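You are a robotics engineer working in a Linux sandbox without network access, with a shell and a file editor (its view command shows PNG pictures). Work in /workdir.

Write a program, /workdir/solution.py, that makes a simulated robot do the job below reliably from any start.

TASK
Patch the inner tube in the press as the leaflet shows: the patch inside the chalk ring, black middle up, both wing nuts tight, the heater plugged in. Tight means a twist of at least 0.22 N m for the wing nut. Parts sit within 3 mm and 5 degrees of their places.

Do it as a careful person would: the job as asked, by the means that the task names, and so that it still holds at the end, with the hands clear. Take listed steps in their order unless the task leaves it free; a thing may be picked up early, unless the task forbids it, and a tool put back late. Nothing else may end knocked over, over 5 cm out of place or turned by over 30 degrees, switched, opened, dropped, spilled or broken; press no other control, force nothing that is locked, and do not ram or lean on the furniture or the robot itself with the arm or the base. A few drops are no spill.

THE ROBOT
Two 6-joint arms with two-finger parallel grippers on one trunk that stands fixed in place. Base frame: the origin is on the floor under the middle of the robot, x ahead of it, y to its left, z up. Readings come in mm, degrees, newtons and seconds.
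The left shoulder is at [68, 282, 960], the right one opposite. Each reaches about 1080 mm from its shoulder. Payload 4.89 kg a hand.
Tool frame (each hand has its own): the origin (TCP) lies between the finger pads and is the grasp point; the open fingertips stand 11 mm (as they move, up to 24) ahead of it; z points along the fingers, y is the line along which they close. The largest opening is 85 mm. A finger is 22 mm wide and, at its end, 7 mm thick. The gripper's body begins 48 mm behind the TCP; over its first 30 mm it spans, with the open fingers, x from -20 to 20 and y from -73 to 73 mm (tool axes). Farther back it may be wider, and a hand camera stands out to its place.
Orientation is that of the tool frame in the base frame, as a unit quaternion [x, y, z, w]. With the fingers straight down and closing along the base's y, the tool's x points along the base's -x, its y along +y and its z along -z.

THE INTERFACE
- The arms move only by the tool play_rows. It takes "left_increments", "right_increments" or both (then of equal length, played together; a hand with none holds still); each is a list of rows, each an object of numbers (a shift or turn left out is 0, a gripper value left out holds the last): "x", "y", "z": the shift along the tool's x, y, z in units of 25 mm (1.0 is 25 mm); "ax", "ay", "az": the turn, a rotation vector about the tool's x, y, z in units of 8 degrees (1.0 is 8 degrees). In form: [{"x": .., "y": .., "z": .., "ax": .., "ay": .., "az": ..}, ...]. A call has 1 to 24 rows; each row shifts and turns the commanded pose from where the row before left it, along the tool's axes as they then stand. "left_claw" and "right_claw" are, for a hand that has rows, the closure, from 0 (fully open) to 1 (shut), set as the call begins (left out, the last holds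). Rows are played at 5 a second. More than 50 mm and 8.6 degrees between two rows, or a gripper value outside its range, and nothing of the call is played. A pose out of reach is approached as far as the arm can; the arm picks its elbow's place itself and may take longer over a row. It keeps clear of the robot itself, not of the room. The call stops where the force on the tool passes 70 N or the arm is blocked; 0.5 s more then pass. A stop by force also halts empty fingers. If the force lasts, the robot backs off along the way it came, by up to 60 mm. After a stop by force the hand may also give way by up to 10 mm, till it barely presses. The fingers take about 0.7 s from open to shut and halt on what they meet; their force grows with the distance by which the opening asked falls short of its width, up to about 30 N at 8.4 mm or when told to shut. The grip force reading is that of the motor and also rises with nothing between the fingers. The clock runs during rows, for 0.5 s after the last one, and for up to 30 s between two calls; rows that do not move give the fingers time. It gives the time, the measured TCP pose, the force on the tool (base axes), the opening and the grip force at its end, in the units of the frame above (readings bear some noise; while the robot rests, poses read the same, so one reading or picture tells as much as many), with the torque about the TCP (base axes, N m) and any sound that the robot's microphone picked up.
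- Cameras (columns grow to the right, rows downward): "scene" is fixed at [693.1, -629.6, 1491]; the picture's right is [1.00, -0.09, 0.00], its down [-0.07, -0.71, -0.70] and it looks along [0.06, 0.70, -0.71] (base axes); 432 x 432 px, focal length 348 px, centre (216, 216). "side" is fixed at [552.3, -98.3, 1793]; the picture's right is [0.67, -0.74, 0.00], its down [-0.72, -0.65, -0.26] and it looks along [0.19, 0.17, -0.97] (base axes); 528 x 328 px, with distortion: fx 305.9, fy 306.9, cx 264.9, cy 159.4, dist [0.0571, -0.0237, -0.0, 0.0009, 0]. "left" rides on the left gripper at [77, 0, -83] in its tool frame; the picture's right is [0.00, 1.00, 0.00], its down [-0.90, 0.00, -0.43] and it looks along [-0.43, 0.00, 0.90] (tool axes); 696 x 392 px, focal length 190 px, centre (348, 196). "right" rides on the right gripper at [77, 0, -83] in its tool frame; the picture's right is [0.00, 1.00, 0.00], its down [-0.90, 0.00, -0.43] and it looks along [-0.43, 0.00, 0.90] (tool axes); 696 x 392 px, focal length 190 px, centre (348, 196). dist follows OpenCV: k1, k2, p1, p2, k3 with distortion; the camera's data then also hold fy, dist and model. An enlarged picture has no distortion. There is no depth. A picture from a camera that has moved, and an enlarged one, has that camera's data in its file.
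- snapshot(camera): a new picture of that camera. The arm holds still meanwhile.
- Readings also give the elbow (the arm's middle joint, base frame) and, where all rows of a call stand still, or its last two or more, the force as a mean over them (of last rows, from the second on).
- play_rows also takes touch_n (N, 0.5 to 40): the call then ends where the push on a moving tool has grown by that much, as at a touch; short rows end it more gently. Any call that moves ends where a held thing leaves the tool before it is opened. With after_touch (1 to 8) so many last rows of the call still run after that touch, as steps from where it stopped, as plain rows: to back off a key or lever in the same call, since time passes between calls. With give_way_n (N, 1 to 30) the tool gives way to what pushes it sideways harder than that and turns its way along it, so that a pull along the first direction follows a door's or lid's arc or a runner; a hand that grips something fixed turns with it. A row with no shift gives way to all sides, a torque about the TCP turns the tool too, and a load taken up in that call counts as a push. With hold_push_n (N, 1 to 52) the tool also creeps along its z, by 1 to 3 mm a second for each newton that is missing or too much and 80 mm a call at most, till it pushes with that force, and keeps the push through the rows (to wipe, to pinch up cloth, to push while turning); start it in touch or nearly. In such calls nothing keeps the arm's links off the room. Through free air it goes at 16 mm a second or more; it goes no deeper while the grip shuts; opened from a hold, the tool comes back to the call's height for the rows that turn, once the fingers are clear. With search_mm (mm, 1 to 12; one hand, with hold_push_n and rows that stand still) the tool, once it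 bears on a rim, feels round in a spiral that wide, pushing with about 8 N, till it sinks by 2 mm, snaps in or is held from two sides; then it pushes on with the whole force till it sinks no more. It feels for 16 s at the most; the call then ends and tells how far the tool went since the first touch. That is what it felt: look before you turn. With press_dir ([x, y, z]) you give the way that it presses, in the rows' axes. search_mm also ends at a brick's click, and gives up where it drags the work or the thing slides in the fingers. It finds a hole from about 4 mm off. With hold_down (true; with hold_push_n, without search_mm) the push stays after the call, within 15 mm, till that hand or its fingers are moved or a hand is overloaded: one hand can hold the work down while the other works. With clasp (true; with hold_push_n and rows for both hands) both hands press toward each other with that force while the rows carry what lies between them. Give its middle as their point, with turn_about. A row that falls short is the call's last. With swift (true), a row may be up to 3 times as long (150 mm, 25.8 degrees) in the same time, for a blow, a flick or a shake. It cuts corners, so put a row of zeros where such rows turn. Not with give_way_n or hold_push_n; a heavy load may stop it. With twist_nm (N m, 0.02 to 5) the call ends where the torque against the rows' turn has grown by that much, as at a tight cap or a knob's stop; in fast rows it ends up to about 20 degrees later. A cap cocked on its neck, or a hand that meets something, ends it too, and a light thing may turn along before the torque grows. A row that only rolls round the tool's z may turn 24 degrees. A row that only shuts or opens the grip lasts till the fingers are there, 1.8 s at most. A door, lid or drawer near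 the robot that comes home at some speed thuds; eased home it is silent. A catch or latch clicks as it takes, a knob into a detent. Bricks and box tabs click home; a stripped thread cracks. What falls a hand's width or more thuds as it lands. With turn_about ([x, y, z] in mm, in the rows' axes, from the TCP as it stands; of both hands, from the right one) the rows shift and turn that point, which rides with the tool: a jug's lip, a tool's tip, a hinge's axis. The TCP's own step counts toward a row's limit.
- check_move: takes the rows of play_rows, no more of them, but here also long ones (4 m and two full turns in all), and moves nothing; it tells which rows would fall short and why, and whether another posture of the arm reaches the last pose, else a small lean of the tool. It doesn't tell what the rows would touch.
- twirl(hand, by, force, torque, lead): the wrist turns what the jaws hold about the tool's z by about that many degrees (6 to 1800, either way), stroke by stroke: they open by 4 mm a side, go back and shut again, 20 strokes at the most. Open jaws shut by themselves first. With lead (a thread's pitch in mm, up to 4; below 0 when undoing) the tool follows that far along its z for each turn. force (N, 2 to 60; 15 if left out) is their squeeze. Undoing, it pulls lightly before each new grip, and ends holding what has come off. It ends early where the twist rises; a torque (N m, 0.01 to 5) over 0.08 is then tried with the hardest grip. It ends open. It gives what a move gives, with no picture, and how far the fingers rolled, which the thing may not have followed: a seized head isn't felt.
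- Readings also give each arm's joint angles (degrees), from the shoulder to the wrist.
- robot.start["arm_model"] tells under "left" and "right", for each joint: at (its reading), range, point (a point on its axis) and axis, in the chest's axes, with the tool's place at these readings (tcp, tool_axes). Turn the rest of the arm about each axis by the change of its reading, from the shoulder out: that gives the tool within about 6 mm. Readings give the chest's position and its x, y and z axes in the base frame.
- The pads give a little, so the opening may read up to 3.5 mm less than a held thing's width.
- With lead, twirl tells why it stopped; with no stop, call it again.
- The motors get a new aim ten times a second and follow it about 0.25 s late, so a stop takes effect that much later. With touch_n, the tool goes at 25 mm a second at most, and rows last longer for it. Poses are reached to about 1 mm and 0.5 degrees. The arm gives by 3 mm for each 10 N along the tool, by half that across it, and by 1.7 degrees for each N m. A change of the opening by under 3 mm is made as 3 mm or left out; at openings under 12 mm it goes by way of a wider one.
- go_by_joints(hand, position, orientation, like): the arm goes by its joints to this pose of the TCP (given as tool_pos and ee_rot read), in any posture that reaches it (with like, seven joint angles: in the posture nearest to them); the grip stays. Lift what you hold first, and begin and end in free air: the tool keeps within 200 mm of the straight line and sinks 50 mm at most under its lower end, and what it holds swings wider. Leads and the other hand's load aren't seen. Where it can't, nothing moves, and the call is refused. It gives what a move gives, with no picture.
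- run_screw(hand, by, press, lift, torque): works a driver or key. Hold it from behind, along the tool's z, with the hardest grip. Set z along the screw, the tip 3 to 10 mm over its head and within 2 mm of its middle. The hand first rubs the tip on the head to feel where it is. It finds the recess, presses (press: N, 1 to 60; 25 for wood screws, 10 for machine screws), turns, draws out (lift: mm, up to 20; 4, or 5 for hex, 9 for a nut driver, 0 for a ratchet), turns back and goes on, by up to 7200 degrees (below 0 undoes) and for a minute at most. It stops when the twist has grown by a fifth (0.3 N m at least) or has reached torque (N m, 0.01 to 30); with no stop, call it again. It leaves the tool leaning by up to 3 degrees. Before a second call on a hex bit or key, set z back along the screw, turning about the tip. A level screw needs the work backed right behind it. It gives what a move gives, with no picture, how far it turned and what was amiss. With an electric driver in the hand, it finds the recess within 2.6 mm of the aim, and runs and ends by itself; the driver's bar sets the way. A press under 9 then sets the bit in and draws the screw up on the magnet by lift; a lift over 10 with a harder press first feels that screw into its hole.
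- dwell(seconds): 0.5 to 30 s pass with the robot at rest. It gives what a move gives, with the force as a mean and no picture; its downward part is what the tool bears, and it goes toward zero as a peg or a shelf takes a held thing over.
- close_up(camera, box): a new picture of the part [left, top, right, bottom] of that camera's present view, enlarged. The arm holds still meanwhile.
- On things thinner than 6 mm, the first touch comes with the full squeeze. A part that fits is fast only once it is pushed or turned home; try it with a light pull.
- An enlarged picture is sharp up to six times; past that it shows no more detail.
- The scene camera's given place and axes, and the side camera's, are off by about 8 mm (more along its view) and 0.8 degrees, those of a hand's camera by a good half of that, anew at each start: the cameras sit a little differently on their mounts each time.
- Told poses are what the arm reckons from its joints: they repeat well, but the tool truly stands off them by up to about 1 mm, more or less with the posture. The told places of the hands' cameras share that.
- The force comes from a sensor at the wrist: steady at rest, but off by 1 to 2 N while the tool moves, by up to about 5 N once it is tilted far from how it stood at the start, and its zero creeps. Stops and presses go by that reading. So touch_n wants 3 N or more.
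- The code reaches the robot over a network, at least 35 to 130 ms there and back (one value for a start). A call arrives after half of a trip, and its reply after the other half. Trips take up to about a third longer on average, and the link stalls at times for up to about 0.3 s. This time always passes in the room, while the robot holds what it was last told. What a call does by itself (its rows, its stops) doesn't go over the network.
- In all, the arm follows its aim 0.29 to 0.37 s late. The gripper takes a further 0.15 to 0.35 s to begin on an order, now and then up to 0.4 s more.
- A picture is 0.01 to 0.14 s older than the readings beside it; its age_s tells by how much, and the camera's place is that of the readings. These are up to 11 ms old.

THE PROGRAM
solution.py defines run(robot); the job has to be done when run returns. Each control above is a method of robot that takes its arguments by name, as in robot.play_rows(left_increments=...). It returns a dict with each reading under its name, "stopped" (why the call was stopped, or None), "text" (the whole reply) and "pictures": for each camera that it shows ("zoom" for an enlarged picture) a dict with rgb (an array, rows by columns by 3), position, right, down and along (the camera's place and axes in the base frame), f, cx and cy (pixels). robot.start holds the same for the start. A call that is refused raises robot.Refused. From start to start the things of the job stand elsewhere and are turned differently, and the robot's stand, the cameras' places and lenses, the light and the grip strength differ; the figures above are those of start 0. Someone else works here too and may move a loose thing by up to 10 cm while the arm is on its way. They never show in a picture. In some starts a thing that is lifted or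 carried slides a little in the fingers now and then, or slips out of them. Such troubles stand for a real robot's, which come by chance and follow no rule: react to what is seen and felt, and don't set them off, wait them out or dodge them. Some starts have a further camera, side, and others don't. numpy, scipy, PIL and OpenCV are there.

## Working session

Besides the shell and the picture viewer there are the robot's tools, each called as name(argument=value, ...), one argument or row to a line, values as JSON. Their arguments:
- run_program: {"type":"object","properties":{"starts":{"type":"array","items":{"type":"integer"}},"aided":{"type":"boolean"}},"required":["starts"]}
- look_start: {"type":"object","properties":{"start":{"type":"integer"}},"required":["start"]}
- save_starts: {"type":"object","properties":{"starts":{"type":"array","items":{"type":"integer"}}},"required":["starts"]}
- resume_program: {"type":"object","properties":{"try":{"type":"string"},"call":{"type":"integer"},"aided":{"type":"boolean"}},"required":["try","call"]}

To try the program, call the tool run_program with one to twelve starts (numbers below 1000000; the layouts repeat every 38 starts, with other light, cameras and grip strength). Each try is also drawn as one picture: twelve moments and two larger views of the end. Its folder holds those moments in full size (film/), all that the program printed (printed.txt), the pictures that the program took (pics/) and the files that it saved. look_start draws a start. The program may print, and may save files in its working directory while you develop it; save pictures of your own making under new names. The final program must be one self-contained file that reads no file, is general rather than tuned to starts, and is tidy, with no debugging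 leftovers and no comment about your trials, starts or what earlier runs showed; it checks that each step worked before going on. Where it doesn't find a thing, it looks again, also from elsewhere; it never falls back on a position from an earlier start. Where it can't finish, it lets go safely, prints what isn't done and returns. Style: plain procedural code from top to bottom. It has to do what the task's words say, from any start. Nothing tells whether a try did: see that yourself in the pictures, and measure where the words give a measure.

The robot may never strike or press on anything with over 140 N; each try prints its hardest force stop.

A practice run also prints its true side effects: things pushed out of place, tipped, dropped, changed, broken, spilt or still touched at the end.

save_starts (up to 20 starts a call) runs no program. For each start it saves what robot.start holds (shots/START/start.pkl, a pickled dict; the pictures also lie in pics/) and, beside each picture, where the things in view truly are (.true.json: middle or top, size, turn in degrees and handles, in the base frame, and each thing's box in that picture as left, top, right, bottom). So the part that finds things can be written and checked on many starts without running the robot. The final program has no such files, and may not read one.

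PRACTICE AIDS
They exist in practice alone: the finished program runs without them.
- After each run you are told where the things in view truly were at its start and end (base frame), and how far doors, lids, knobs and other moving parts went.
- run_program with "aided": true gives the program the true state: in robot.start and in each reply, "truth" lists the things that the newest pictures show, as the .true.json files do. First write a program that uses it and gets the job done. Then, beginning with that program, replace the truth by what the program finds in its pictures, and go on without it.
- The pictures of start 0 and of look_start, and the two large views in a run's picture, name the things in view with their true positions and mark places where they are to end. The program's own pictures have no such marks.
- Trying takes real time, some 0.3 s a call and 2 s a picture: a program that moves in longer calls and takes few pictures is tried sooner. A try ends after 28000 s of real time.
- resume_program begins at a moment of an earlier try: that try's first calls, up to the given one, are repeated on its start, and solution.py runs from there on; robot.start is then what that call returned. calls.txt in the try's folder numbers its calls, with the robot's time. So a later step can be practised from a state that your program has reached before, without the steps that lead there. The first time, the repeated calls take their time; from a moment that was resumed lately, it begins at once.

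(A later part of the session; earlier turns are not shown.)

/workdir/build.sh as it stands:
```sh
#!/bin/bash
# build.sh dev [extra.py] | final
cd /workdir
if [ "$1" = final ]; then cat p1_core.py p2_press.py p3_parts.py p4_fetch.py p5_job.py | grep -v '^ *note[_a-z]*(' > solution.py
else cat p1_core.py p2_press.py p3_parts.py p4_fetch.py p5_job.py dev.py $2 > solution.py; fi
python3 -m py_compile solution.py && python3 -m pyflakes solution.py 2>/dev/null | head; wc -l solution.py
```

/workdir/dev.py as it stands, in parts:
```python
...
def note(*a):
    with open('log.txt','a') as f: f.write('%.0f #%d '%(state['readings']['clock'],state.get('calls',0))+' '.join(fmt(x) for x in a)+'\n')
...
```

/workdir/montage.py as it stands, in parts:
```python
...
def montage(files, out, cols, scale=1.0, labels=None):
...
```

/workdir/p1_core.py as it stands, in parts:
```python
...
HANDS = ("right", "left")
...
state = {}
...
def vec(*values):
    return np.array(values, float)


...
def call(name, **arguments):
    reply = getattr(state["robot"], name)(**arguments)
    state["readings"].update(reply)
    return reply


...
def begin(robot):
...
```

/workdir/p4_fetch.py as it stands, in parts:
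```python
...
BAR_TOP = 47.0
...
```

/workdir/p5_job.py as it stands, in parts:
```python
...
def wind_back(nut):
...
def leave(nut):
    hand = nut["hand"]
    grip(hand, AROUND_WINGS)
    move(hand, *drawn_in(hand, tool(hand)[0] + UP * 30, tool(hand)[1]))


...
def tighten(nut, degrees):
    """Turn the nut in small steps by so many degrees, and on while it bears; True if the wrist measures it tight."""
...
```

View /workdir/runs/078_start197/film.png

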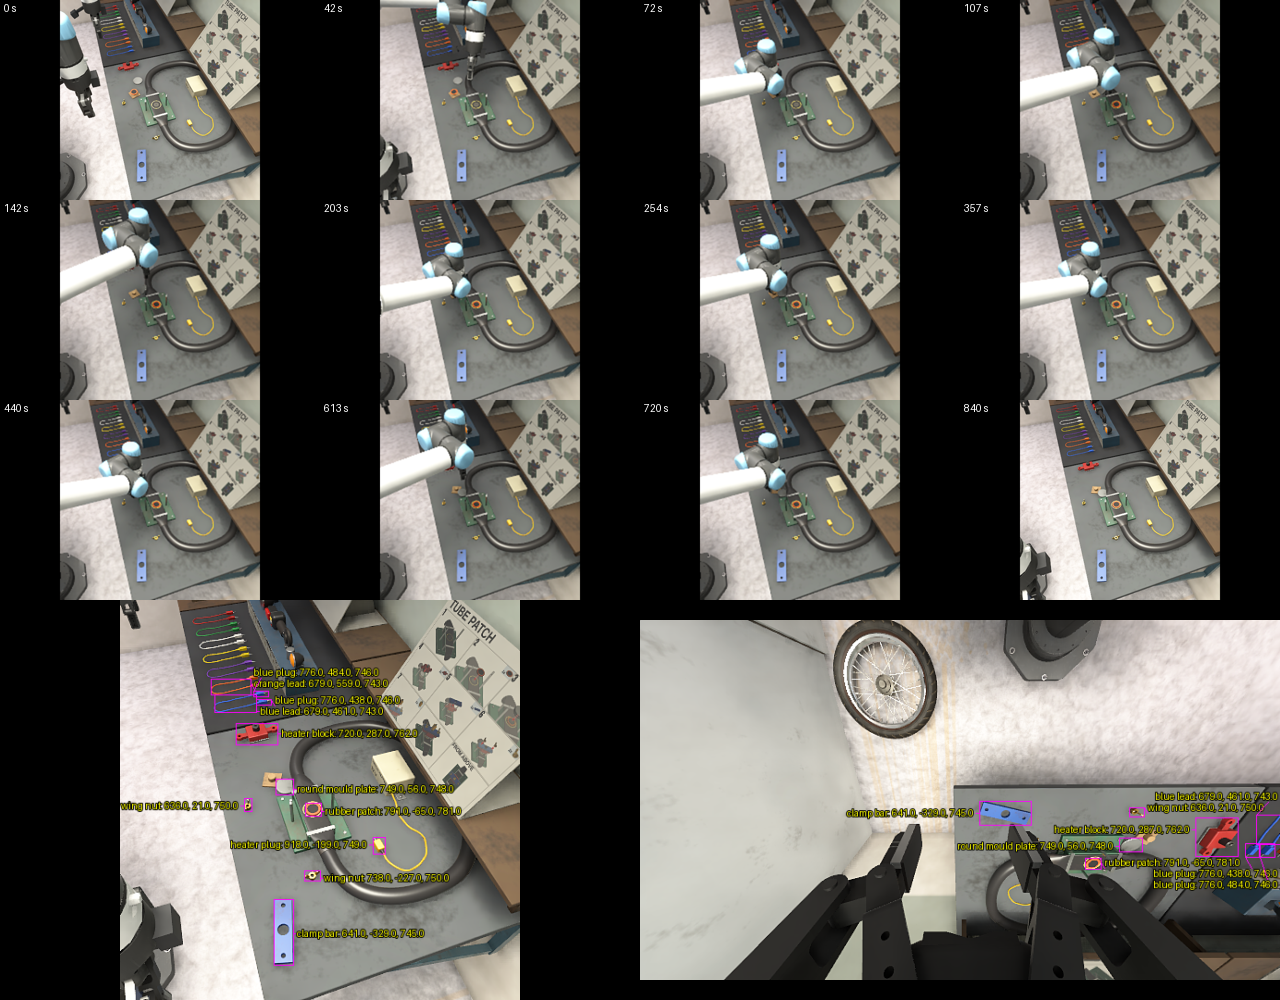

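```bash
cd /workdir; cat montage.py; ls runs/078_start197/pics | grep png | tr '\n' ' '; echo; awk '{printf "%s:%s%s ",$1,$2,($4=="close_up"?"P":"")}' runs/078_start197/calls.txt | cut -c1-2200
```

```text
import sys, numpy as np
from PIL import Image, ImageDraw
def montage(files, out, cols, scale=1.0, labels=None):
    ims=[Image.open(f).convert('RGB') if isinstance(f,str) else Image.fromarray(f) for f in files]
    w=int(max(i.width for i in ims)*scale); h=int(max(i.height for i in ims)*scale)
    rows=(len(ims)+cols-1)//cols
    M=Image.new('RGB',(w*cols,h*rows))
    for k,i in enumerate(ims):
        i=i.resize((int(i.width*scale),int(i.height*scale)),Image.LANCZOS)
        d=ImageDraw.Draw(i); d.text((3,3),str(labels[k]) if labels else str(k),fill=(255,255,0))
        M.paste(i,((k%cols)*w,(k//cols)*h))
    M.save(out)
000_left.png 000_right.png 000_scene.png 000_side.png 002_zoom.png 004_zoom.png 008_zoom.png 011_zoom.png 013_zoom.png 016_zoom.png 018_zoom.png 022_zoom.png 025_zoom.png 027_zoom.png 030_zoom.png 032_zoom.png 036_zoom.png 040_zoom.png 044_zoom.png 046_zoom.png 053_zoom.png 064_zoom.png 065_zoom.png 067_zoom.png 070_zoom.png 080_zoom.png 082_zoom.png 085_zoom.png 087_zoom.png 090_zoom.png 092_zoom.png 094_zoom.png 098_zoom.png 102_zoom.png 104_zoom.png 107_zoom.png 109_zoom.png 111_zoom.png 124_zoom.png 127_zoom.png 130_zoom.png 144_zoom.png 147_zoom.png 159_zoom.png 161_zoom.png 174_zoom.png 176_zoom.png 188_zoom.png 191_zoom.png 200_zoom.png 202_zoom.png 214_zoom.png 216_zoom.png 227_zoom.png 229_zoom.png 241_zoom.png 243_zoom.png 255_zoom.png 258_zoom.png 266_zoom.png 268_zoom.png 277_zoom.png 279_zoom.png 288_zoom.png 290_zoom.png 300_zoom.png 302_zoom.png 311_zoom.png 313_zoom.png 325_zoom.png 327_zoom.png 338_zoom.png 341_zoom.png 352_zoom.png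 354_zoom.png 366_zoom.png 368_zoom.png 378_zoom.png 380_zoom.png 391_zoom.png 393_zoom.png 402_zoom.png 404_zoom.png 415_zoom.png 418_zoom.png 429_zoom.png 431_zoom.png 441_zoom.png 443_zoom.png 454_zoom.png 456_zoom.png 468_zoom.png 470_zoom.png 478_zoom.png 480_zoom.png 492_zoom.png 494_zoom.png 
1:2.0 2:2.0P 3:4.0 4:4.1P 5:6.5 6:9.5 7:9.5P 8:13.2 9:13.2P 10:17.4 11:17.4P 12:20.2 13:20.3P 14:24.5 15:24.5P 16:27.8 17:31.7 18:31.8P 19:35.4 20:35.4P 21:39.6 22:39.6P 23:42.5 24:42.5P 25:46.7 26:46.8P 27:50.6 28:53.1 29:53.2P 30:55.4 31:58.3 32:58.4P 33:61.6 34:65.6 35:65.7P 36:68.6 37:68.6P 38:69.6 39:72.0 40:73.5 41:77.4 42:77.5P 43:79.7 44:80.7 45:81.6 46:82.6 47:83.7 48:86.1 49:87.5 50:89.2 51:89.3P 52:89.5P 53:92.6 54:92.6P 55:95.1 56:95.2P 57:96.3 58:99.6 59:101.7 60:104.3 61:105.5 62:107.2 63:109.3 64:109.4P 65:111.5 66:111.6P 67:117.1 68:117.2P 69:122.8 70:122.8P 71:124.8 72:124.9P 73:127.5 74:127.6P 75:130.3 76:130.4P 77:132.5 78:135.5 79:135.6P 80:138.4 81:142.4 82:142.4P 83:148.0 84:148.0P 85:153.5 86:153.7P 87:155.4 88:155.4P 89:158.7 90:158.8P 91:159.8 92:160.8 93:161.8 94:162.7 95:165.7 96:168.7 97:170.8 98:171.8 99:173.5 100:176.5 101:176.6P 102:182.1 103:182.2P 104:188.2 105:190.5 106:190.6P 107:191.6 108:192.5 109:193.5 110:194.4 111:197.4 112:200.5 113:202.7 114:204.0 115:206.4 116:208.0 117:211.3 118:211.4P 119:215.1 120:215.2P 121:216.2 122:217.1 123:218.1 124:219.2 125:222.1 126:225.4 127:227.7 128:228.7 129:230.2 130:233.8 131:233.8P 132:237.9 133:237.9P 134:239.0 135:239.9 136:240.9 137:241.8 138:244.8 139:248.7 140:251.1 141:252.1 142:253.6 143:257.6 144:257.6P 145:261.8 146:261.9P 147:262.9 148:263.9 149:264.8 150:265.7 151:268.6 152:272.0 153:273.9 154:274.9 155:276.4 156:280.4 157:280.4P 158:284.5 159:284.5P 160:285.6 161:288.5 162:292.2 163:294.6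 164:295.5 165:297.1 166:300.7 167:300.7P 168:304.4 169:304.4P 170:305.4 171:306.4 172:307.3 173:308.3 174:311.0 175:314.1 176:316.3 177:317.2 178:318.8 179:322.2 180:322.2P 181:326.8 182:326.8P 183:327.9 184:328.8 185:329.8 186:332.7 187:336.7 188:339.3 189:340.3 190:341.8 191:346.2 192:346.3P 193:350.3 194:350.4P 195:351.4 196:352.3 197:353.3 198:354.2 199:357.2 200:361.5 201:363.9 202:364.8 203:366.6 204:370.6 205:370.6P 206:374.2 207:374.3P 208:375.3 209:376.3 210:377.2 211:378.2 212:380.9 213:384.1 214:386.3 215:387.2 216:388.8 217:392.2 218:392.2P 219:396.1 220:396.1P 221:397.1 222:400.1 223:403.5 224:406.1 225:407.0 226:408.6 227:412.2 228:412.2P 229:416.1 230:416.2P 231:417.2 232:42
```

```bash
cd /workdir && cat p4_fetch.py
```

```text
# ---------------------------------------------------------------- finding and taking a part

# width between the fingers, opening asked to hold it, height of the fingertips over its underside
GRIPS = {"patch": (40.0, 37.0, -1.0), "plate": (54.0, 46.0, 1.5), "block": (54.0, 0.0, 6.0),
         "bar": (38.0, 0.0, 2.0), "fallen bar": (10.0, 0.0, 22.0), "nut": (17.0, 0.0, 3.0),
         "fallen nut": (38.0, 0.0, 1.5), "plug": (18.0, 0.0, 1.5)}
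SEATS = {"patch": 0.0, "plate": 3.0, "block": 11.0, "bar": 37.0}
BAR_TOP = 47.0
SOCKET_TOP = 55.0
REST_HEIGHT = 20.0
TABLE = np.array([[-216.0, -398.0], [240.0, 470.0]])
HIDING_PLACES = ((15.0, 190.0), (15.0, -190.0), (100.0, 270.0), (100.0, -270.0))
# the turns of the hand from the part's own yaw, and the pitches, with which it can be gripped
TURNS = {"patch": range(0, 360, 15), "plate": range(0, 360, 15),
         "block": (0, 180), "bar": (0, 180), "fallen bar": (0, 180),
         "nut": (*range(-45, 46, 15), *range(135, 226, 15)), "fallen nut": (170, 180, 190),
         "plug": range(156, 205, 8)}
PITCHES = {"plug": (-55, -45), "fallen nut": (0, -15, 15)}
DRAGGING = {"nut": 5.5, "fallen nut": 5.5, "plug": 15.0}  # cost of first dragging a part clear of the press
WING_PLAY = 33.0  # degrees that a nut can turn between the pads till its wings meet them
ON_TABLE = vec(10, 10, 0.01, 0.01, 0.01, 15)


def press_boxes():
    """What stands on the press by now, as boxes (middle x, half x, half y, top) from the ring's middle."""
    boxes = [(0, 36, 90, 3)] + [(end * STUD_SPAN, 5, 5, STUD_TOP) for end in (-1, 1)]
    if "block" in state["done"]:
        boxes += [(0, 30, 27, 37), (0, 68, 19, BAR_TOP), (0, 11, 11, SOCKET_TOP)]
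    return boxes + [(nut["end"] * STUD_SPAN, 20, 20, 76) for nut in state["nuts"]]


def table_in(hand, view):
    """The picture with the press and the tube marked as hiding the table."""
    press = [box_corners((middle - half_x, middle + half_x), (-half_y, half_y), (-20, top))
             for middle, half_x, half_y, top in press_boxes()]
    wall_points = TUBE_RADIUS * ring_points(1.0, 16)
    hoops = [vec(*np.where(spoke[:2] > 0, TUBE_CORE[1], TUBE_CORE[0]), TUBE_RADIUS - RING_HEIGHT)
             + spoke * (TUBE_BEND + wall_points[:, :1]) + UP * wall_points[:, 1:2]
             for spoke in ring_points(1.0, 60, 3, 363)]
    tube = [np.r_[hoops[k - 1], hoops[k]] for k in range(len(hoops))]
    return hiding(view, [on_press(hand) + corners @ press_frame(hand).T for corners in press + tube])


def sightings(kind, hand, view, middle, half, grain, most):
    """The part in any of the ways it may lie within the table's bounds, as (score, shape, place, yaw)."""
    ways = [(shape, 0.0) for shape in OUTLINES if shape.endswith(kind)] + [(kind, REST_HEIGHT)] * (kind == "patch")
    found = []
    for shape, level in ways:
        low, high = (np.clip(middle[:2] + s * half, *(state["ring"][:2] + TABLE)) for s in (-1, 1))
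        area = vec(*(low + high) / 2, table_height(hand) + level), np.maximum((high - low) / 2, 20)
        found += [(score, shape, place, yaw) for score, place, yaw in candidates(shape, view, *area, grain, most)]
    return found


def likely_places(kind, wanted):
    """Where the survey pictures show something like the part; likely ones in reach of the wanted hand come first."""
    def rank(sighting):
        return -sighting[0] - 0.15 * (spare_reach(wanted, sighting[2] + UP * 70, FINGERS_DOWN) > 12)

    found, places, grain = [], [], 2.5 if kind in ("block", "bar") else 1.5
    for hand, view in zip(HANDS, state["survey"]):
        found += sightings(kind, hand, table_in(hand, view), state["ring"], 500, grain, 4)
    for _, _, place, _ in sorted(found, key=rank):
        if all(np.linalg.norm((place - old)[:2]) > 25 for old in places + state["emptied"].get(kind, [])):
            places.append(place)
            note("likely", kind, place)
    return places[:3]


def finger_reach(opening):
    """How far the fingertips stand ahead of the TCP."""
    return float(np.interp(opening, (0, 18, 40, 55, 85), (23.8, 24.1, 22.3, 20.0, 10.8)))


def grasp_pose(kind, place, yaw, pitch):
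    """The tool's pose to take a part that lies at place, tipped by pitch about the line along which it closes."""
    span, _, height = GRIPS[kind]
    axes = attitude(yaw, pitch * heading(yaw)[:2])
    along = -7.0 if kind == "fallen nut" else pitch / 9.0
    tips = place + UP * (height + 11.0 * abs(np.sin(np.radians(pitch)))) + heading(yaw) * along
    return tips - axes[:, 2] * finger_reach(span), axes


def pitch_needed(hand, kind):
    """How far this hand has to be tipped in order to bring the part over its goal on the press."""
    over_studs = on_press(hand, state["goal"][0], 0.0, STUD_TOP + 8)
    return next((p for p in range(30) if spare_reach(hand, *grasp_pose(kind, over_studs, 0.0, p)) > 3), 30)


def hand_for(kind, place, wanted):
    """The hand that reaches the part and then the press with the least tipping; wanted wins a tie."""
    def cost(hand):
        short = 12.0 - spare_reach(hand, vec(*place[:2], place[2] + 70), FINGERS_DOWN)
        return 5 * max(short, 0.0) + pitch_needed(hand, kind) + 0.5 * (hand != wanted)

    return wanted if kind == "plug" else min(HANDS, key=cost)


def pin_yaw(view, place, yaw):
    """Of the plug's two ends, the one without the yellow cord."""
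    yellow = paint("plug", view["rgb"]) * ramp(view["rgb"][..., 1] - view["rgb"][..., 2], 0.1, 0.3)
    amounts = [sample(yellow, project(view, place + UP * 6 + np.array(
        [ring_points(r, 12, end - 25, end + 25) for r in range(28, 48, 2)]))).mean() for end in (yaw, yaw + 180)]
    return yaw + 180 * (amounts[0] > amounts[1])


def inspect(hand, kind, near):
    """Look closely around a place, from both sides if it is by the tube.

    Returns how sure the best find is, the shape that the part shows, its place, its yaw and the picture.
    """
    park(other(hand))
    (off, outward), found = off_tube(hand, near), []
    for facing in (0.0, 0.9 * bearing(outward)) if abs(off) < 30 else (0.0,):
        travel(hand, *drawn_in(hand, vec(*near[:2], table_height(hand) + 170), attitude(facing)), opening=85.0, rest=2)
        view = table_in(hand, look(hand, near + ring_points(135.0, 8)))
        for score, shape, place, yaw in sightings(kind, hand, view, near, 160, 1.5 if kind in SEATS else 1.0, 3):
            for across in (0, 90) if kind == "plug" else (0,):
                quality, fitted, axes = fit(shape, view, place, turn(UP * (yaw + across)), ON_TABLE)
                found.append(((score + quality) / 2, shape, fitted, bearing(axes[:, 0]), view))
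    note("inspect", hand, [f[:4] for f in sorted(found, key=lambda f: -f[0])[:2]])
    sure, shape, place, yaw, view = max(found, key=lambda f: f[0] - np.linalg.norm((f[2] - near)[:2]) / 2000)
    return sure, shape, place, pin_yaw(view, place, yaw) if kind == "plug" else yaw, view


def find(kind, wanted, near):
    """Where the part lies: (hand, shape, place, yaw, picture). Looks near first, then all over the table."""
    least = 0.39 if kind == "plate" else 0.47
    for offset in (None,) + SURVEY_OFFSETS:
        if offset is not None:
            survey(offset)
        under_tube = [on_press(wanted, x, y, -RING_HEIGHT) for x, y in HIDING_PLACES if offset == SURVEY_OFFSETS[0]]
        for guess in near + likely_places(kind, wanted) + under_tube:
            for _ in range(2):
                hand = hand_for(kind, guess, wanted)
                sure, shape, place, yaw, view = inspect(hand, kind, guess)
                state["emptied"].setdefault(kind, []).append(place if sure > least else guess)
                if sure < least:
                    break
                if hand == hand_for(kind, place, wanted) and np.linalg.norm((place - guess)[:2]) < 120:
                    return hand, shape, place, yaw, view
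                guess = place
        near = []
    raise Trouble(f"the {kind} was not found")


def clearance(hand, at, axes, opening):
    """The room between the hand and the press, and between the gripper's body and the tube."""
    profile = [(opening / 2 + y, z) for y, z in ((0, 22), (8, 22), (12, 0), (20, -12))]
    profile += [(45, -20), (55, -25), (62, -35)]
    fingers = np.concatenate([box_corners((-11, 0, 11), (-y, y), (z,)) for y, z in profile]) @ axes.T + at
    body = np.r_[box_corners(range(-20, 21, 10), np.linspace(-73, 73, 19), (-48, -70)),
                 box_corners(range(-38, 106, 11), range(-33, 34, 11), (-78,))] @ axes.T + at
    points = (np.r_[fingers, body] - on_press(hand)) @ press_frame(hand)
    outside = [np.maximum(np.abs(points - (middle, 0, -100)) - (half_x, half_y, top + 100), 0)
               for middle, half_x, half_y, top in press_boxes()]
    over_tube = np.maximum(body[:, 2] - table_height(hand) - TUBE_RADIUS, 0)
    to_tube = np.hypot(off_tube(hand, body)[0], over_tube).min() - TUBE_RADIUS
    return min(np.linalg.norm(outside, axis=-1).min(), to_tube)


def tube_overlap(hand, place, points):
    """By how much points come too near the tube, or reach past it, as seen from a part at place."""
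    off = off_tube(hand, points)[0] * np.sign(off_tube(hand, place)[0])
    return max(TUBE_RADIUS + 10.0 - off.min(), 0.0)


def finger_corners(at, axes, opening):
    return at + box_corners((-11, 11), (-opening / 2 - 12, 0, opening / 2 + 12), (11,)) @ axes.T


def clutter(view):
    """How much each pixel differs from the bare table: coloured or bright things stand in the fingers' way."""
    high, low = view["rgb"].max(2), view["rgb"].min(2)
    odd = np.maximum(ramp((high - low) / (high + 0.15), 0.12, 0.22), ramp(low, 1.5, 1.8))
    return (odd * (1 - view["hidden"])).astype(np.float32)


def grasp_cost(hand, place, at, axes, opening):
    """How cramped or strained the hand is at a grasp of the part at place; infinite where it would hit something."""
    room, roll = clearance(hand, at, axes, opening), abs(wrist_roll(hand, at, axes))
    reach = min(spare_reach(hand, at + UP * rise, axes) for rise in (0, 50))
    if room < 1.5:
        return np.inf
    return (max(12 - room, 0) ** 2 / 5 + tube_overlap(hand, place, finger_corners(at, axes, opening)) / 4
            + 2 * max(3 - reach, 0) + roll / 300 + 50 * (roll > 170))


def best_grasp(hand, kind, place, yaw, view):
    """The grasp with the most room for the hand: (turn from the part's yaw, pitch, opening, shift along the part).

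    For a small part beside the press, turns that only serve to drag it away are weighed as well.
    """
    outline, frame = OUTLINES[kind], turn(UP * yaw)
    busy = clutter(hiding(view, [place + silhouette(outline, (view["place"] - place) @ frame)[0] @ frame.T]))
    on_table = place[2] < table_height(hand) + REST_HEIGHT / 2
    cornered = kind in DRAGGING and over_base(hand, place + ring_points(70.0)) > 0
    turns = {*TURNS[kind], *range(0, 360, 15)} if cornered else TURNS[kind]
    usual_pitches = PITCHES.get(kind, (pitch_needed(hand, kind), -15, 15, -28, 28))
    options = []
    for extra, along, room in product(turns, (0, -58, 58) if kind.endswith("bar") else (0,), (14, 7)):
        between = outline[:, :2] @ turn(UP * extra)[:2, :2]
        span = max(2 * np.abs(between[np.abs(between[:, 0]) < 14, 1]).max(), GRIPS[kind][0])
        point, opening = place + heading(yaw) * along, span + room
        beside, across = np.linspace(span / 2 + 2, opening / 2 + 10, 6), np.linspace(-13, 13, 9)
        prints, sweep = (point + box_corners(across, ys, (4,)) @ turn(UP * (yaw + extra)).T
                         for ys in (np.r_[-beside, beside], np.linspace(-1, 1, 21) * (opening / 2 + 9)))
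        blocked = 30 * sample(busy, project(view, prints[None])).mean() + 3 * over_base(hand, sweep)
        missed = sum(np.linalg.norm(old - point) < 8 and abs(wrap(old_yaw - yaw - extra, 180)) < 7
                     for old, old_yaw in state["missed"])
        askew = (wrap(extra, 180) / 30) ** 2 * (kind not in ("patch", "plate"))
        cost, pitches = (askew, usual_pitches) if extra in TURNS[kind] else (DRAGGING[kind], (0, -15, 15))
        cost += blocked * on_table + 5 / room + 4 * missed + abs(along) / 20
        for pitch in pitches:
            cramped = grasp_cost(hand, place, *grasp_pose(kind, point, yaw + extra, pitch), opening)
            options.append((cost + cramped + abs(pitch - pitches[0]) / 7, extra, pitch, opening, along))
    note("grasp", kind, sorted(options)[:3])
    if min(options)[0] == np.inf:
        raise Trouble(f"the {kind} lies where the hand has no room")
    return min(options)[1:]


def holds(hand, kind):
    span, asked, _ = GRIPS[kind]
    return max(span - 4.5, asked + 1.2) < width(hand) < span + 2.5


def empty(hand, kind):
    return not holds(hand, kind) and width(hand) < GRIPS[kind][1] + 3


def reach_down(hand, kind, at, axes, aside):
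    """Lower the open fingers to a grasp, by way of aside where the tube is in their way; False if they are held up."""
    beside_tube = np.linalg.norm(aside) > 0.5
    if beside_tube:
        move(hand, at + aside + UP * (OUTLINES[kind][:, 5].max() + 3 - GRIPS[kind][2]), axes, step=4.0, touch_n=4.0)
        shift(hand, (at - tool(hand)[0]) * [1, 1, 0], step=2.0, rest=1, touch_n=12.0)
        shift(hand, (at - tool(hand)[0]) * UP, step=2.0, rest=1, touch_n=12.0)
    elif move(hand, at, axes, step=4.0, touch_n=4.0) and tool(hand)[0][2] > at[2] + 0.7:
        shift(hand, UP * 2, rest=1)
        move(hand, at, axes, step=2.0, touch_n=5.0)
    note("reached", tool(hand)[0] - at, aside, reading(hand, "wrist_force"))
    return tool(hand)[0][2] < at[2] + 3


def take(hand, kind, place, yaw, extra, pitch, opening, along=0, on_table=True):
    """Look again from close by, grip the part and slide it clear of the tube: its pose in the tool frame, or None."""
    outline = OUTLINES[kind]
    at, axes = grasp_pose(kind, place, yaw + extra, pitch)
    hover = 80.0 if kind == "fallen bar" else max(table_height(hand) + 50.0 - place[2], 25.0)
    travel(hand, *drawn_in(hand, at + UP * hover, axes), opening=opening, rest=2)
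    view = look(hand, place + ring_points(np.abs(outline[:, :2]).max() + 18, 8))
    quality, fitted, frame = fit(kind, table_in(hand, view) if on_table else view, place, turn(UP * yaw), ON_TABLE)
    note("hover", kind, quality, fitted, fitted - place, wrap(bearing(frame[:, 0]) - yaw))
    if quality < 0.22 or np.linalg.norm(fitted - place) > 6:
        return None
    if kind not in ("patch", "plate"):
        yaw = bearing(frame[:, 0])
    off_middle = heading(yaw) * along
    at, axes = grasp_pose(kind, fitted + off_middle, yaw + extra, pitch)
    off, outward = off_tube(hand, fitted)
    away = np.sign(off) * outward
    aside = away * tube_overlap(hand, fitted, finger_corners(at, axes, opening)) * on_table
    settle(hand, *drawn_in(hand, at + aside + UP * hover, axes))
    gripped = reach_down(hand, kind, at, axes, aside) and grip(hand, GRIPS[kind][1]) and holds(hand, kind)
    note("gripped", kind, width(hand), reading(hand, "gripper_force"), tool(hand)[0] - at, reading(hand, "wrist_force"))
    if not gripped:
        state["missed"].append((fitted + off_middle, yaw + extra))
        grip(hand, opening)
        shift(hand, UP * hover + aside)
        return None
    at, axes = tool(hand)
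    askew = np.clip(wrap(extra, 180), -WING_PLAY, WING_PLAY) if kind == "nut" else 180 * (kind not in SEATS)
    if on_table:
        points = np.r_[fitted + outline[:, :2] @ frame[:, :2].T, finger_corners(at - off_middle, axes, opening)]
        way = unit(away + off_middle / 60.0)
        slide = way * next((d for d in range(0, 100, 3) if tube_overlap(hand, fitted, points + way * d) < 3), 100)
        if slide.any() and shift(hand, slide + UP * 0.5, step=5.0, touch_n=25.0):
            note("stalled", slide, tool(hand)[0] - at, width(hand), reading(hand, "wrist_force"))
            grip(hand, opening + 7)
            shift(hand, UP * hover)
            return None
        state["taken from"] = fitted + slide, turn(UP * (yaw + extra - askew))
    return axes.T @ (fitted - at) * [1, 0, 1], axes.T @ turn(UP * (yaw + extra - askew))


def drag(hand, kind, place, yaw, pitch, opening, legs):
    """Grip a part where it lies, slide it over the table leg by leg, and let go; returns where it is left."""
    at, axes = grasp_pose(kind, place, yaw, pitch)
    travel(hand, *drawn_in(hand, at + UP * 60, axes), opening=opening, rest=2)
    if reach_down(hand, kind, at, axes, np.zeros(3)) and grip(hand, GRIPS[kind][1]) > GRIPS[kind][1] + 3:
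        for leg in legs:
            shift(hand, leg, step=3.0, touch_n=25.0)
            place = place + leg
            note("dragged", tool(hand)[0] - at, width(hand), reading(hand, "wrist_force"))
    else:
        state["missed"].append((place, yaw))
    grip(hand, opening + 5)
    shift(hand, UP * 60, step=6.0)
    return place


def drag_out(hand, place):
    """Straddle the plate under the tube, slide it along to where the tube yields, and out from under it."""
    outward = off_tube(hand, place)[1]
    yaw = min(bearing(outward) + vec(-90, 90), key=lambda y: abs(wrist_roll(hand, place, attitude(y))))
    side = np.sign(place[1] - on_press(hand)[1])
    corner = on_press(hand, TUBE_CORE[0, 0], side * TUBE_CORE[1, 1], -RING_HEIGHT)
    outward = heading(side * min(abs(bearing(outward)), 150.0))
    legs = (corner + outward * TUBE_BEND - place) * [1, 1, 0], outward * 40.0
    return drag(hand, "plate", place, yaw, 0.0, 80.0, legs)


def tool_for(held, place, frame):
    """The tool's pose that puts the held part at place with the axes frame."""
    axes = frame @ held[1].T
    return place - axes @ held[0], axes


def carry(hand, place, axes):
    """Bring the held part low over the table to the press, then in between the studs or else over them.

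    Returns why the arm stopped early, or None.
    """
    here, now = tool(hand)
    lifted, away = here + UP * 55, (here - state["ring"]) * [1, 1, 0]
    stops = [drawn_in(hand, lifted, now)]
    gate = place + vec(-25.0, np.copysign(80.0, away[1]), 0.0)
    if place[2] < on_press(hand, z=STUD_TOP)[2] and spare_reach(hand, gate, axes) > 1.5:
        if abs(away[1]) < 80:
            stops.append(drawn_in(hand, vec(lifted[0], gate[1], lifted[2]), now))
        return follow(hand, stops + [(gate, axes), (place, axes)], step=25.0)
    if np.linalg.norm(away) > 190:
        stops.append(drawn_in(hand, lifted - away + unit(away) * 170, now))
    return follow(hand, stops, step=25.0) or travel(hand, place, axes, step=25.0)


def below(hand):
    return vec(*tool(hand)[0][:2], table_height(hand))


def held_pose(hand, kind, held):
    """The part's pose in the tool frame as the hand's camera shows it; it may have slid or tipped."""
    at, axes = tool(hand)
    place, frame = at + axes @ held[0], axes @ held[1]
    view = look(hand, place + np.c_[OUTLINES[kind][:, :2] * 1.4, OUTLINES[kind][:, 5]] @ frame.T)
    pads, best = at + axes[:, 2] * (finger_reach(width(hand)) - 3), (0.3, place, frame)
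    for pitch in (0, -12, 12, -25, 25):
        tipped = turn(axes[:, 1] * pitch)
        found = fit(kind, view, pads + tipped @ (place - pads), tipped @ frame,
                    vec(6, 1, 1.5, 1, 10, 10 if kind == "nut" else 1.5))
        best = found if found[0] > best[0] + 0.05 else best
    note("held", kind, best[0], width(hand), frame.T @ (best[1] - place), Rot.from_matrix(frame.T @ best[2]).as_rotvec(degrees=True))
    return axes.T @ (best[1] - at), axes.T @ best[2]


def free_spot(hand, wanted):
    """A bare place on the table before the press that both these hands reach, with room on this hand's side."""
    def cost(spot):
        room = spot + np.array([[(x, SIDE[hand] * y, 0) for x in range(-55, 56, 5)] for y in range(-50, 150, 5)])
        return (sum(sample(clutter(view), project(view, room)).mean() for view in state["survey"])
                + sum(max(30 - spare_reach(h, spot + UP * 70, FINGERS_DOWN), 0) for h in (hand, wanted))
                + np.linalg.norm(spot - state["ring"]) / 20000)

    return min((on_press(hand, -155, y, -RING_HEIGHT) for y in range(-300, 301, 20)), key=cost)


def set_down(hand, place, axes):
    """Bring the tool over a pose on the table, lower it till it touches, and let go."""
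    if not travel(hand, *drawn_in(hand, place + UP * 45, axes), step=25.0):
        move(hand, place - UP * 8, axes, step=4.0, touch_n=4.0)
    grip(hand, width(hand) + 16)
    shift(hand, UP * 45)


def put_back(hand, held):
    set_down(hand, *tool_for(held, *state["taken from"]))
    return state["taken from"][0]


def swing_over(hand, held):
    """Swing the held part up by most of a quarter turn and let it settle on a free spot; this rights a fallen nut."""
    spot, toward = free_spot(hand, hand), -90.0 * SIDE[hand]
    axes = attitude(toward + 180, 62.0 * heading(toward)[:2])
    set_down(hand, spot + UP * 13 - axes @ held[0], axes)
    return spot


def tip_over(hand):
    """Let go of the bar that stands on its edge, and push it over with a finger, away from the tube."""
    (off, outward), across = off_tube(hand, below(hand)), tool(hand)[1][:, 1]
    grip(hand, 50.0)
    shift(hand, across * np.copysign(45.0, off * across @ outward), step=5.0, touch_n=10.0)
    shift(hand, UP * 45)
    return below(hand)


def fetch(kind, wanted, goal, near, frame=np.eye(3)):
    """Find the part, take it and bring it to a goal given from the ring's middle.

    A part that could only be taken awkwardly, or by the wrong hand, is first moved to a better place.
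    Returns the hand, and the part's pose in the tool frame or None if it slips out on the way.
    """
    state["goal"] = goal
    for _ in range(30):
        hand, shape, place, yaw, view = find(kind, wanted, near)
        if kind == "plate" and abs(off_tube(hand, place)[0]) < 16:
            near = [drag_out(hand, place)]
            continue
        extra, pitch, opening, along = best_grasp(hand, shape, place, yaw, view)
        if extra not in TURNS[shape]:
            away = unit((place - on_press(hand)) * [1, 1, 0])
            near = [drag(hand, shape, place, yaw + extra, pitch, opening, [away * 45 + UP * 1.5])]
            continue
        held = take(hand, shape, place, yaw, extra, pitch, opening, along)
        if held is None:
            near = [place]
        elif along:
            grip(hand, opening + 7)
            shift(hand, UP * 50)
            near = [state["taken from"][0]]
        elif shape == "fallen nut":
            near = [swing_over(hand, held)]
        elif shape == "fallen bar":
            near = [tip_over(hand)]
        elif hand != wanted and kind == "nut" or kind != "plug" and not pitch_needed(hand, kind) <= pitch <= 15:
            near = [free_spot(hand, other(hand))]
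            set_down(hand, *tool_for(held, near[0], state["taken from"][1]))
        else:
            stopped = carry(hand, *tool_for(held, on_press(hand, *goal), press_frame(hand) @ frame))
            if empty(hand, kind):
                return hand, None
            if holds(hand, kind) and not stopped:
                return hand, held
            near = [put_back(hand, held)]
    raise Trouble(f"the {kind} could not be picked up")
```

```bash
cd /workdir && python3 - <<'E'
from montage import montage
import glob
n=[67,70,80,82,107,109,111,124,127,130,144,147,159,161,492,494]
montage(['runs/078_start197/pics/%03d_zoom.png'%k for k in n],'m_197.png',4,0.5,n)
# patch face: second picture of the last pair of consecutive close-ups in the first 200 s
fs,ls=[],[]
for d in sorted(glob.glob('runs/078_*')):
    C=[l.split() for l in open(d+'/calls.txt')]
    P=[c for c in C if c[3]=='close_up']; Z=sorted(glob.glob(d+'/pics/*_zoom.png'))
    k=[i for i in range(1,len(P)) if int(P[i][0])==int(P[i-1][0])+1 and float(P[i][1])<200][-1]
    fs.append(Z[k]); ls.append(d[-3:]+' '+P[k][1]+' s')
montage(fs,'m_faces.png',4,0.45,ls)
E
```

```text
(no output)
```

View /workdir/m_197.png

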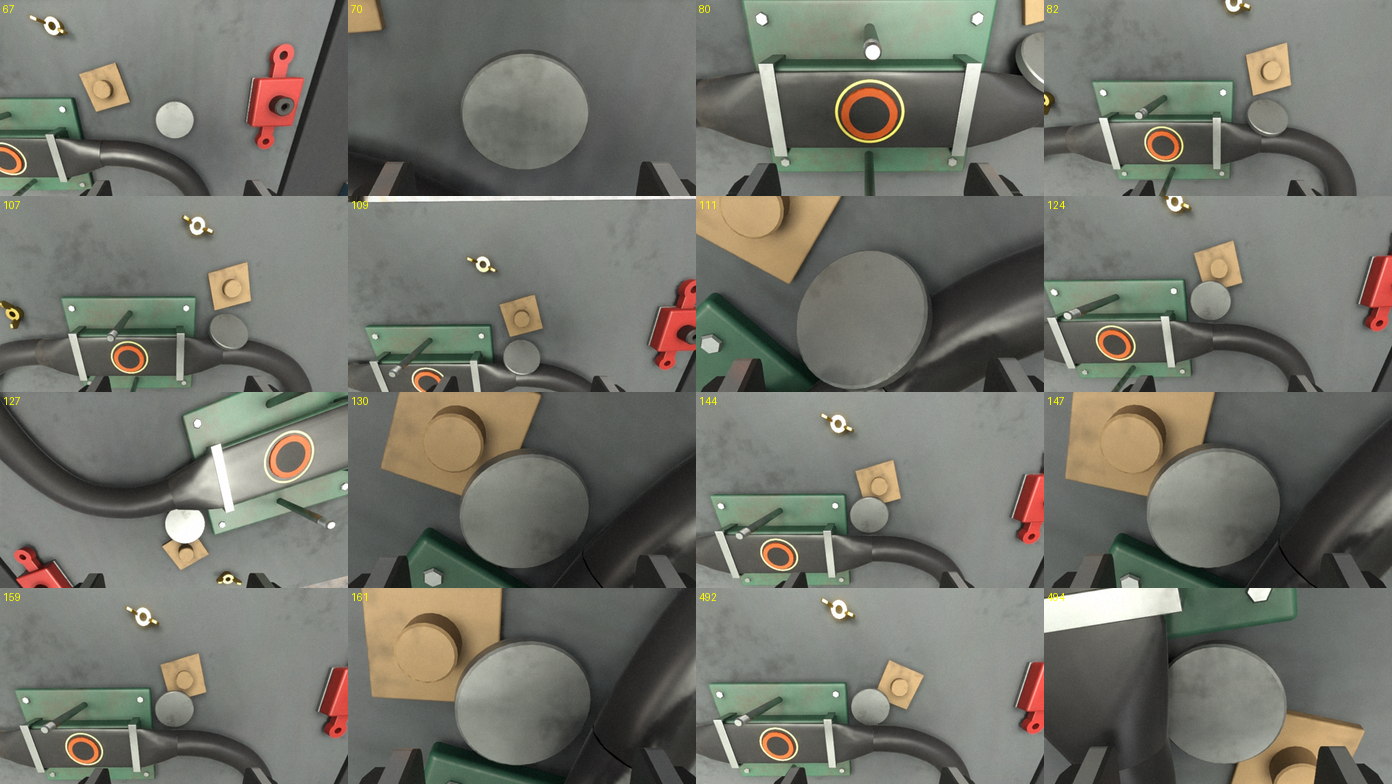

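View /workdir/m_faces.png

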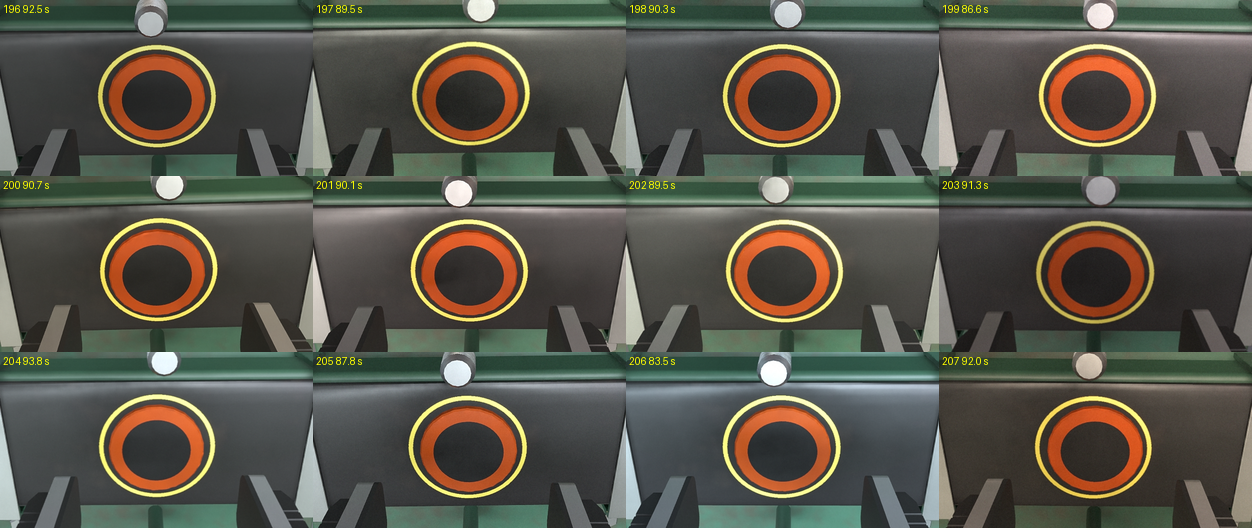

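```bash
cd /workdir; cat dev.py; sed -n '/^def on_press/,/^def survey/p' p2_press.py | head -90; sed -n '/^def survey/,$p' p2_press.py; tail -n 3 runs/078_start199/calls.txt; awk '$4=="close_up"{printf "%s:%s ",$1,$2}' runs/078_start199/calls.txt | cut -c300-900
```

```text
import pickle, traceback, os
np.set_printoptions(precision=2,suppress=True,linewidth=200)
NAMES={'patch':'rubber patch','plate':'mould plate','block':'heater block','bar':'clamp bar','nut':'wing nut','plug':'heater plug'}
HALF={'patch':1.5,'plate':4,'block':22,'bar':5,'nut':10,'plug':25}
def fmt(v):
    if isinstance(v,(float,np.floating)): return '%.2f'%v
    if isinstance(v,np.ndarray): return '['+' '.join(('%.2f' if abs(x)<3 else '%.1f')%x for x in v.ravel())+']'
    if isinstance(v,(list,tuple)): return '('+' '.join(fmt(x) for x in v)+')'
    return str(v)
def note(*a):
    with open('log.txt','a') as f: f.write('%.0f #%d '%(state['readings']['clock'],state.get('calls',0))+' '.join(fmt(x) for x in a)+'\n')
def note_truth(kind,ref):
    if 'truth' not in state['readings']: return
    for cam in (state.get('last_hand','right'),'scene'):
        T=[t for t in call('snapshot',camera=cam)['truth'] if NAMES[kind] in t['name']]
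        if T: break
    if not T: return note('  truth',kind,'unseen')
    t=min(T,key=lambda t:np.linalg.norm(np.array(t['centre'])-ref))
    note('  truth',kind,np.array(t['centre'])-UP*HALF[kind]-ref,'yaw',t.get('yaw'),'tilt',t.get('tilt'))
def note_trace(v): state.setdefault("trace",[]).append(v)
_call=call
def call(name,**k):
    state['calls']=state.get('calls',0)+1
    r=_call(name,**k)
    if name=='close_up': state['last_hand']=k['camera']
    if 'sound' in r['text'].lower() or 'heard' in r['text'].lower() or 'microphone' in r['text'].lower():
        note('  SOUND',[l for l in r['text'].split('\n') if any(w in l.lower() for w in('sound','heard','microphone'))][0][:150])
    return r
_look=look
def look(hand,points,most=6.0):
    v=_look(hand,points,most); v['n']=state['calls']
    with open('views.pkl','ab') as f: pickle.dump(dict({k:x for k,x in v.items() if k not in('rgb','hidden')},grey=state['grey'][hand],hand=hand,tool=tool(hand),truth=state['readings'].get('truth')),f)
    return v
_fit=fit
def fit(kind,view,place,axes,freedom,*a,**k):
    r=_fit(kind,view,place,axes,freedom,*a,**k)
    with open('fits.pkl','ab') as f: pickle.dump(dict(kind=kind,n=view.get('n'),start=(place,axes),freedom=freedom,result=r),f)
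    return r
def save_state(tag):
    with open('state_%s.pkl'%tag,'wb') as f: pickle.dump({k:v for k,v in state.items() if k not in('robot','readings','survey')},f)
_run=run
def run(robot):
    try: _run(robot)
    except Exception:
        note(traceback.format_exc()); print('CRASH',traceback.format_exc()[-300:])
    save_state('end')
def note_stack(tag=''):
    if 'truth' not in state['readings']: return
    T=call('snapshot',camera='scene')['truth']; r=np.round((state['ring']-(690,35,780))/50)*50+(690,35,780)
    note('  stack',tag,' '.join('%s%s t%s'%(k,tuple(int(c) for c in np.array(t['centre'])-r),t.get('tilt')) for k in ('patch','plate','block','bar','nut','plug') for t in T if NAMES[k] in t['name'] and np.linalg.norm((np.array(t['centre'])-r)[:2])<70).replace(', ',','))
def note_state():
    save_state(str(state['calls']))
def restore(robot,text):
    import base64
    state.update(pickle.loads(base64.b64decode(text))); state.update(robot=robot,readings=dict(robot.start),emptied={},survey=[]); state.setdefault('missed',[])

def note_crash():
    note(traceback.format_exc()[-900:])
def note_where(kind):
    if 'truth' not in state['readings']: return
    r=np.round((state['ring']-(690,35,780))/50)*50+(690,35,780)
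    T=call('snapshot',camera='scene')['truth']+call('snapshot',camera=state.get('last_hand','right'))['truth']
    note('  where',kind,sorted({(tuple(int(round(c)) for c in np.array(t['centre'])-r),t.get('tilt')) for t in T if NAMES[kind] in t['name']}))
def on_press(hand, x=0.0, y=0.0, z=0.0):
    """A point given from the ring's middle, as this hand has measured the press."""
    return state["press"][hand][0] + press_frame(hand) @ vec(x, y, z)


def table_height(hand):
    return on_press(hand)[2] - RING_HEIGHT


def off_tube(hand, points):
    """How far points lie outside the tube's middle line, and the way outward there."""
    local = (points - on_press(hand))[..., :2]
    out = local - np.clip(local, *TUBE_CORE)
    distance = np.linalg.norm(out, axis=-1)
    return distance - TUBE_BEND, out @ np.eye(2, 3) / np.maximum(distance, 1.0)[..., None]


def over_base(hand, points):
    """How far the innermost of these points reaches over the edge of the press's base."""
    return max((BASE - np.abs((points - on_press(hand)) @ press_frame(hand))[:, :2]).min(1).max(), 0.0)


def survey(offset=(0.0, 0.0)):
def survey(offset=(0.0, 0.0)):
    """One picture of each half of the table; the table's colour becomes the cameras' grey."""
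    state.update(survey=[], emptied={})
    for hand in HANDS:
        if state["press"]:
            park(other(hand))
        middle = state["ring"] + vec(offset[0], offset[1] + 210.0 * SIDE[hand], -RING_HEIGHT)
        lookout = drawn_in(hand, middle + vec(-110.0, 0.0, 420.0), attitude(0.0, (13.0, 0.0)))
        travel(hand, *lookout, opening=85.0, rest=2)
        view = look(hand, middle + np.array([[x, y, 0.0] for x in (-260, 230) for y in (-330, 330)]))
        patch = top_view(view, middle, (110, 150), 4.0)[0].reshape(-1, 3)
        grey = np.maximum(np.median(patch, 0), 1e-3)
        state["grey"][hand] = state["grey"][hand] * grey
        state["survey"].append(dict(view, rgb=view["rgb"] / grey))


def find_press():
    for offset in SURVEY_OFFSETS:
        survey(offset)
        for view in state["survey"]:
            image, points = top_view(view, state["ring"] + vec(*offset, -25.0), (280, 440), 4.0)
            green = cv2.GaussianBlur(paint("press", image), (0, 0), 12)
            base = points[np.unravel_index(green.argmax(), green.shape)]
            ring = find_ring(view, base + UP * 25.0, 100)
            note("press", green.max(), base, ring)
            if ring is not None:
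                state["ring"] = ring[0]
                for hand in HANDS:
                    park(other(hand))
                    calibrate(hand)
                survey()
                return
    raise Trouble("the press was not found")
459 738.6 s close_up
460 741.9 s play_rows
461 745.6 s play_rows
57.8 415:673.4 417:680.2 425:697.2 431:703.6 459:738.6 
```

```bash
cd /workdir && cat > e10.py <<'E'
def run(robot):
    begin(robot)
    state['ring']=vec(740,-65,779.9); state['press']={h:(state['ring'],0.0) for h in HANDS}
    def nuts(): return sorted((t['centre'],t.get('yaw')) for t in call('snapshot',camera='right')['truth'] if 'wing nut' in t['name'])
    for end,w in ((-1,106),(1,152)):
        nut=dict(hand='right',end=end,wings=w,height=BAR_TOP+0.5,turned=2200.0)
        wind_back(nut); note('before',nuts())
        note('tight',tighten(nut,15)); leave(nut); note('after',nuts())
E
./build.sh dev e10.py
```

```text
1542 solution.py
```

resume_program(
  try="078_start199",
  call=413,
  aided=true,
)

```text
start 199: the program crashed; ended at 669 s after 0 calls; force stops 0; side effects: none; picture: runs/079_start199/film.png
truly, at the start (base frame, mm): rubber patch middle [613.0, 39.0, 761.0], turned -117.0 degrees; round mould plate middle [638.0, -78.0, 744.0], turned -4.0 degrees; heater block middle [668.0, 202.0, 762.0], turned 168.0 degrees; clamp bar middle [737.0, -324.0, 745.0], turned 155.0 degrees; wing nut middle [563.0, -114.0, 750.0], turned -161.0 degrees; wing nut middle [625.0, -278.0, 750.0], turned -158.0 degrees; heater plug middle [860.0, -193.0, 749.0], turned 90.0 degrees; patch rest middle [613.0, 39.0, 750.0], turned -117.0 degrees
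truly, at the end (base frame, mm): rubber patch middle [740.0, -65.0, 781.0], turned -153.0 degrees; round mould plate middle [741.0, -64.0, 787.0], turned -14.0 degrees; heater block middle [740.0, -65.0, 813.0], turned 89.0 degrees; clamp bar middle [740.0, -64.0, 822.0], turned 90.0 degrees; wing nut middle [686.0, -65.0, 837.0], turned 106.0 degrees; wing nut middle [794.0, -65.0, 837.0], turned 152.0 degrees; heater plug middle [860.0, -193.0, 749.0], turned 90.0 degrees; patch rest middle [613.0, 39.0, 750.0], turned -117.0 degrees; punctured inner tube middle [953.0, -65.0, 760.0]; heater lead middle [938.0, -200.0, 744.0]; blue lead middle [629.0, 461.0, 743.0]; orange lead middle [629.0, 559.0, 743.0]; leaflet middle [1097.0, -71.0, 1033.0], turned -90.0 degrees; blue plug middle [726.0, 438.0, 746.0], turned -90.0 degrees; blue plug middle [726.0, 484.0, 746.0], turned -90.0 degrees; orange plug middle [726.0, 536.0, 746.0], turned -90.0 degrees
Traceback (most recent call last):
  File "solution.py", line 1536, in run
    begin(robot)
    ~~~~~^^^^^^^
  File "solution.py", line 274, in begin
    view = camera_of(hand, robot.start["pictures"][hand])
                           ~~~~~~~~~~~~~~~~~~~~~~~^^^^^^
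KeyError: 'right'
```

```bash
cd /workdir && cp final_v8.py solution.py; cat runs/079_start199/log.txt | cut -c1-260
```

```text
cat: runs/079_start199/log.txt: No such file or directory
```

```bash
cd /workdir && cat >> dev.py <<'E'
def rebegin(robot):
    robot.start['pictures']={h:robot.snapshot(camera=h)['pictures'][h] for h in HANDS}
    begin(robot)
E
sed -i 's/    begin(robot)/    rebegin(robot)/' e10.py && ./build.sh dev e10.py
```

```text
1545 solution.py
```

resume_program(
  try="078_start199",
  call=413,
  aided=true,
)

```text
start 199: the program ran to its end; ended at 722 s after 45 calls; force stops 0; side effects: none; picture: runs/080_start199/film.png
truly, at the start (base frame, mm): rubber patch middle [613.0, 39.0, 761.0], turned -117.0 degrees; round mould plate middle [638.0, -78.0, 744.0], turned -4.0 degrees; heater block middle [668.0, 202.0, 762.0], turned 168.0 degrees; clamp bar middle [737.0, -324.0, 745.0], turned 155.0 degrees; wing nut middle [563.0, -114.0, 750.0], turned -161.0 degrees; wing nut middle [625.0, -278.0, 750.0], turned -158.0 degrees; heater plug middle [860.0, -193.0, 749.0], turned 90.0 degrees; patch rest middle [613.0, 39.0, 750.0], turned -117.0 degrees
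truly, at the end (base frame, mm): round mould plate middle [741.0, -64.0, 787.0], turned -14.0 degrees; heater block middle [740.0, -65.0, 813.0], turned 89.0 degrees; clamp bar middle [740.0, -64.0, 822.0], turned 90.0 degrees; wing nut middle [686.0, -65.0, 837.0], turned 105.0 degrees; wing nut middle [794.0, -65.0, 837.0], turned 151.0 degrees; heater plug middle [860.0, -193.0, 749.0], turned 90.0 degrees; punctured inner tube middle [953.0, -65.0, 760.0]; heater lead middle [938.0, -200.0, 744.0]; patch rest middle [613.0, 39.0, 750.0], turned -117.0 degrees; leaflet middle [1097.0, -71.0, 1033.0], turned -90.0 degrees; blue lead middle [629.0, 461.0, 743.0]; orange lead middle [629.0, 559.0, 743.0]; blue plug middle [726.0, 438.0, 746.0], turned -90.0 degrees; blue plug middle [726.0, 484.0, 746.0], turned -90.0 degrees; orange plug middle [726.0, 536.0, 746.0], turned -90.0 degrees; orange plug middle [726.0, 582.0, 746.0], turned -90.0 degrees
```

```bash
cd /workdir && cp final_v8.py solution.py; cat runs/080_start199/log.txt | cut -c1-260
```

```text
673 #3 before (((686.00 -65.00 837.00) 106.00) ((794.00 -65.00 837.00) 152.00))
691 #17 tighten -1 2200.00 32.50 0.00 16.80 [0.70 3.7 2.00] (6 9 15 16 15 16 15 18 24 !35 32)
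691 #17 tight True
693 #20 after (((686.00 -65.00 837.00) 105.00) ((794.00 -65.00 837.00) 152.00))
698 #23 before (((686.00 -65.00 837.00) 105.00) ((794.00 -65.00 837.00) 152.00))
720 #40 tighten 1 2200.00 33.50 -0.02 16.80 [1.60 -0.30 1.90] (14 13 17 19 20 19 18 21 17 28 !32 25 !55 33)
720 #40 tight True
722 #43 after (((686.00 -65.00 837.00) 105.00) ((794.00 -65.00 837.00) 151.00))
```

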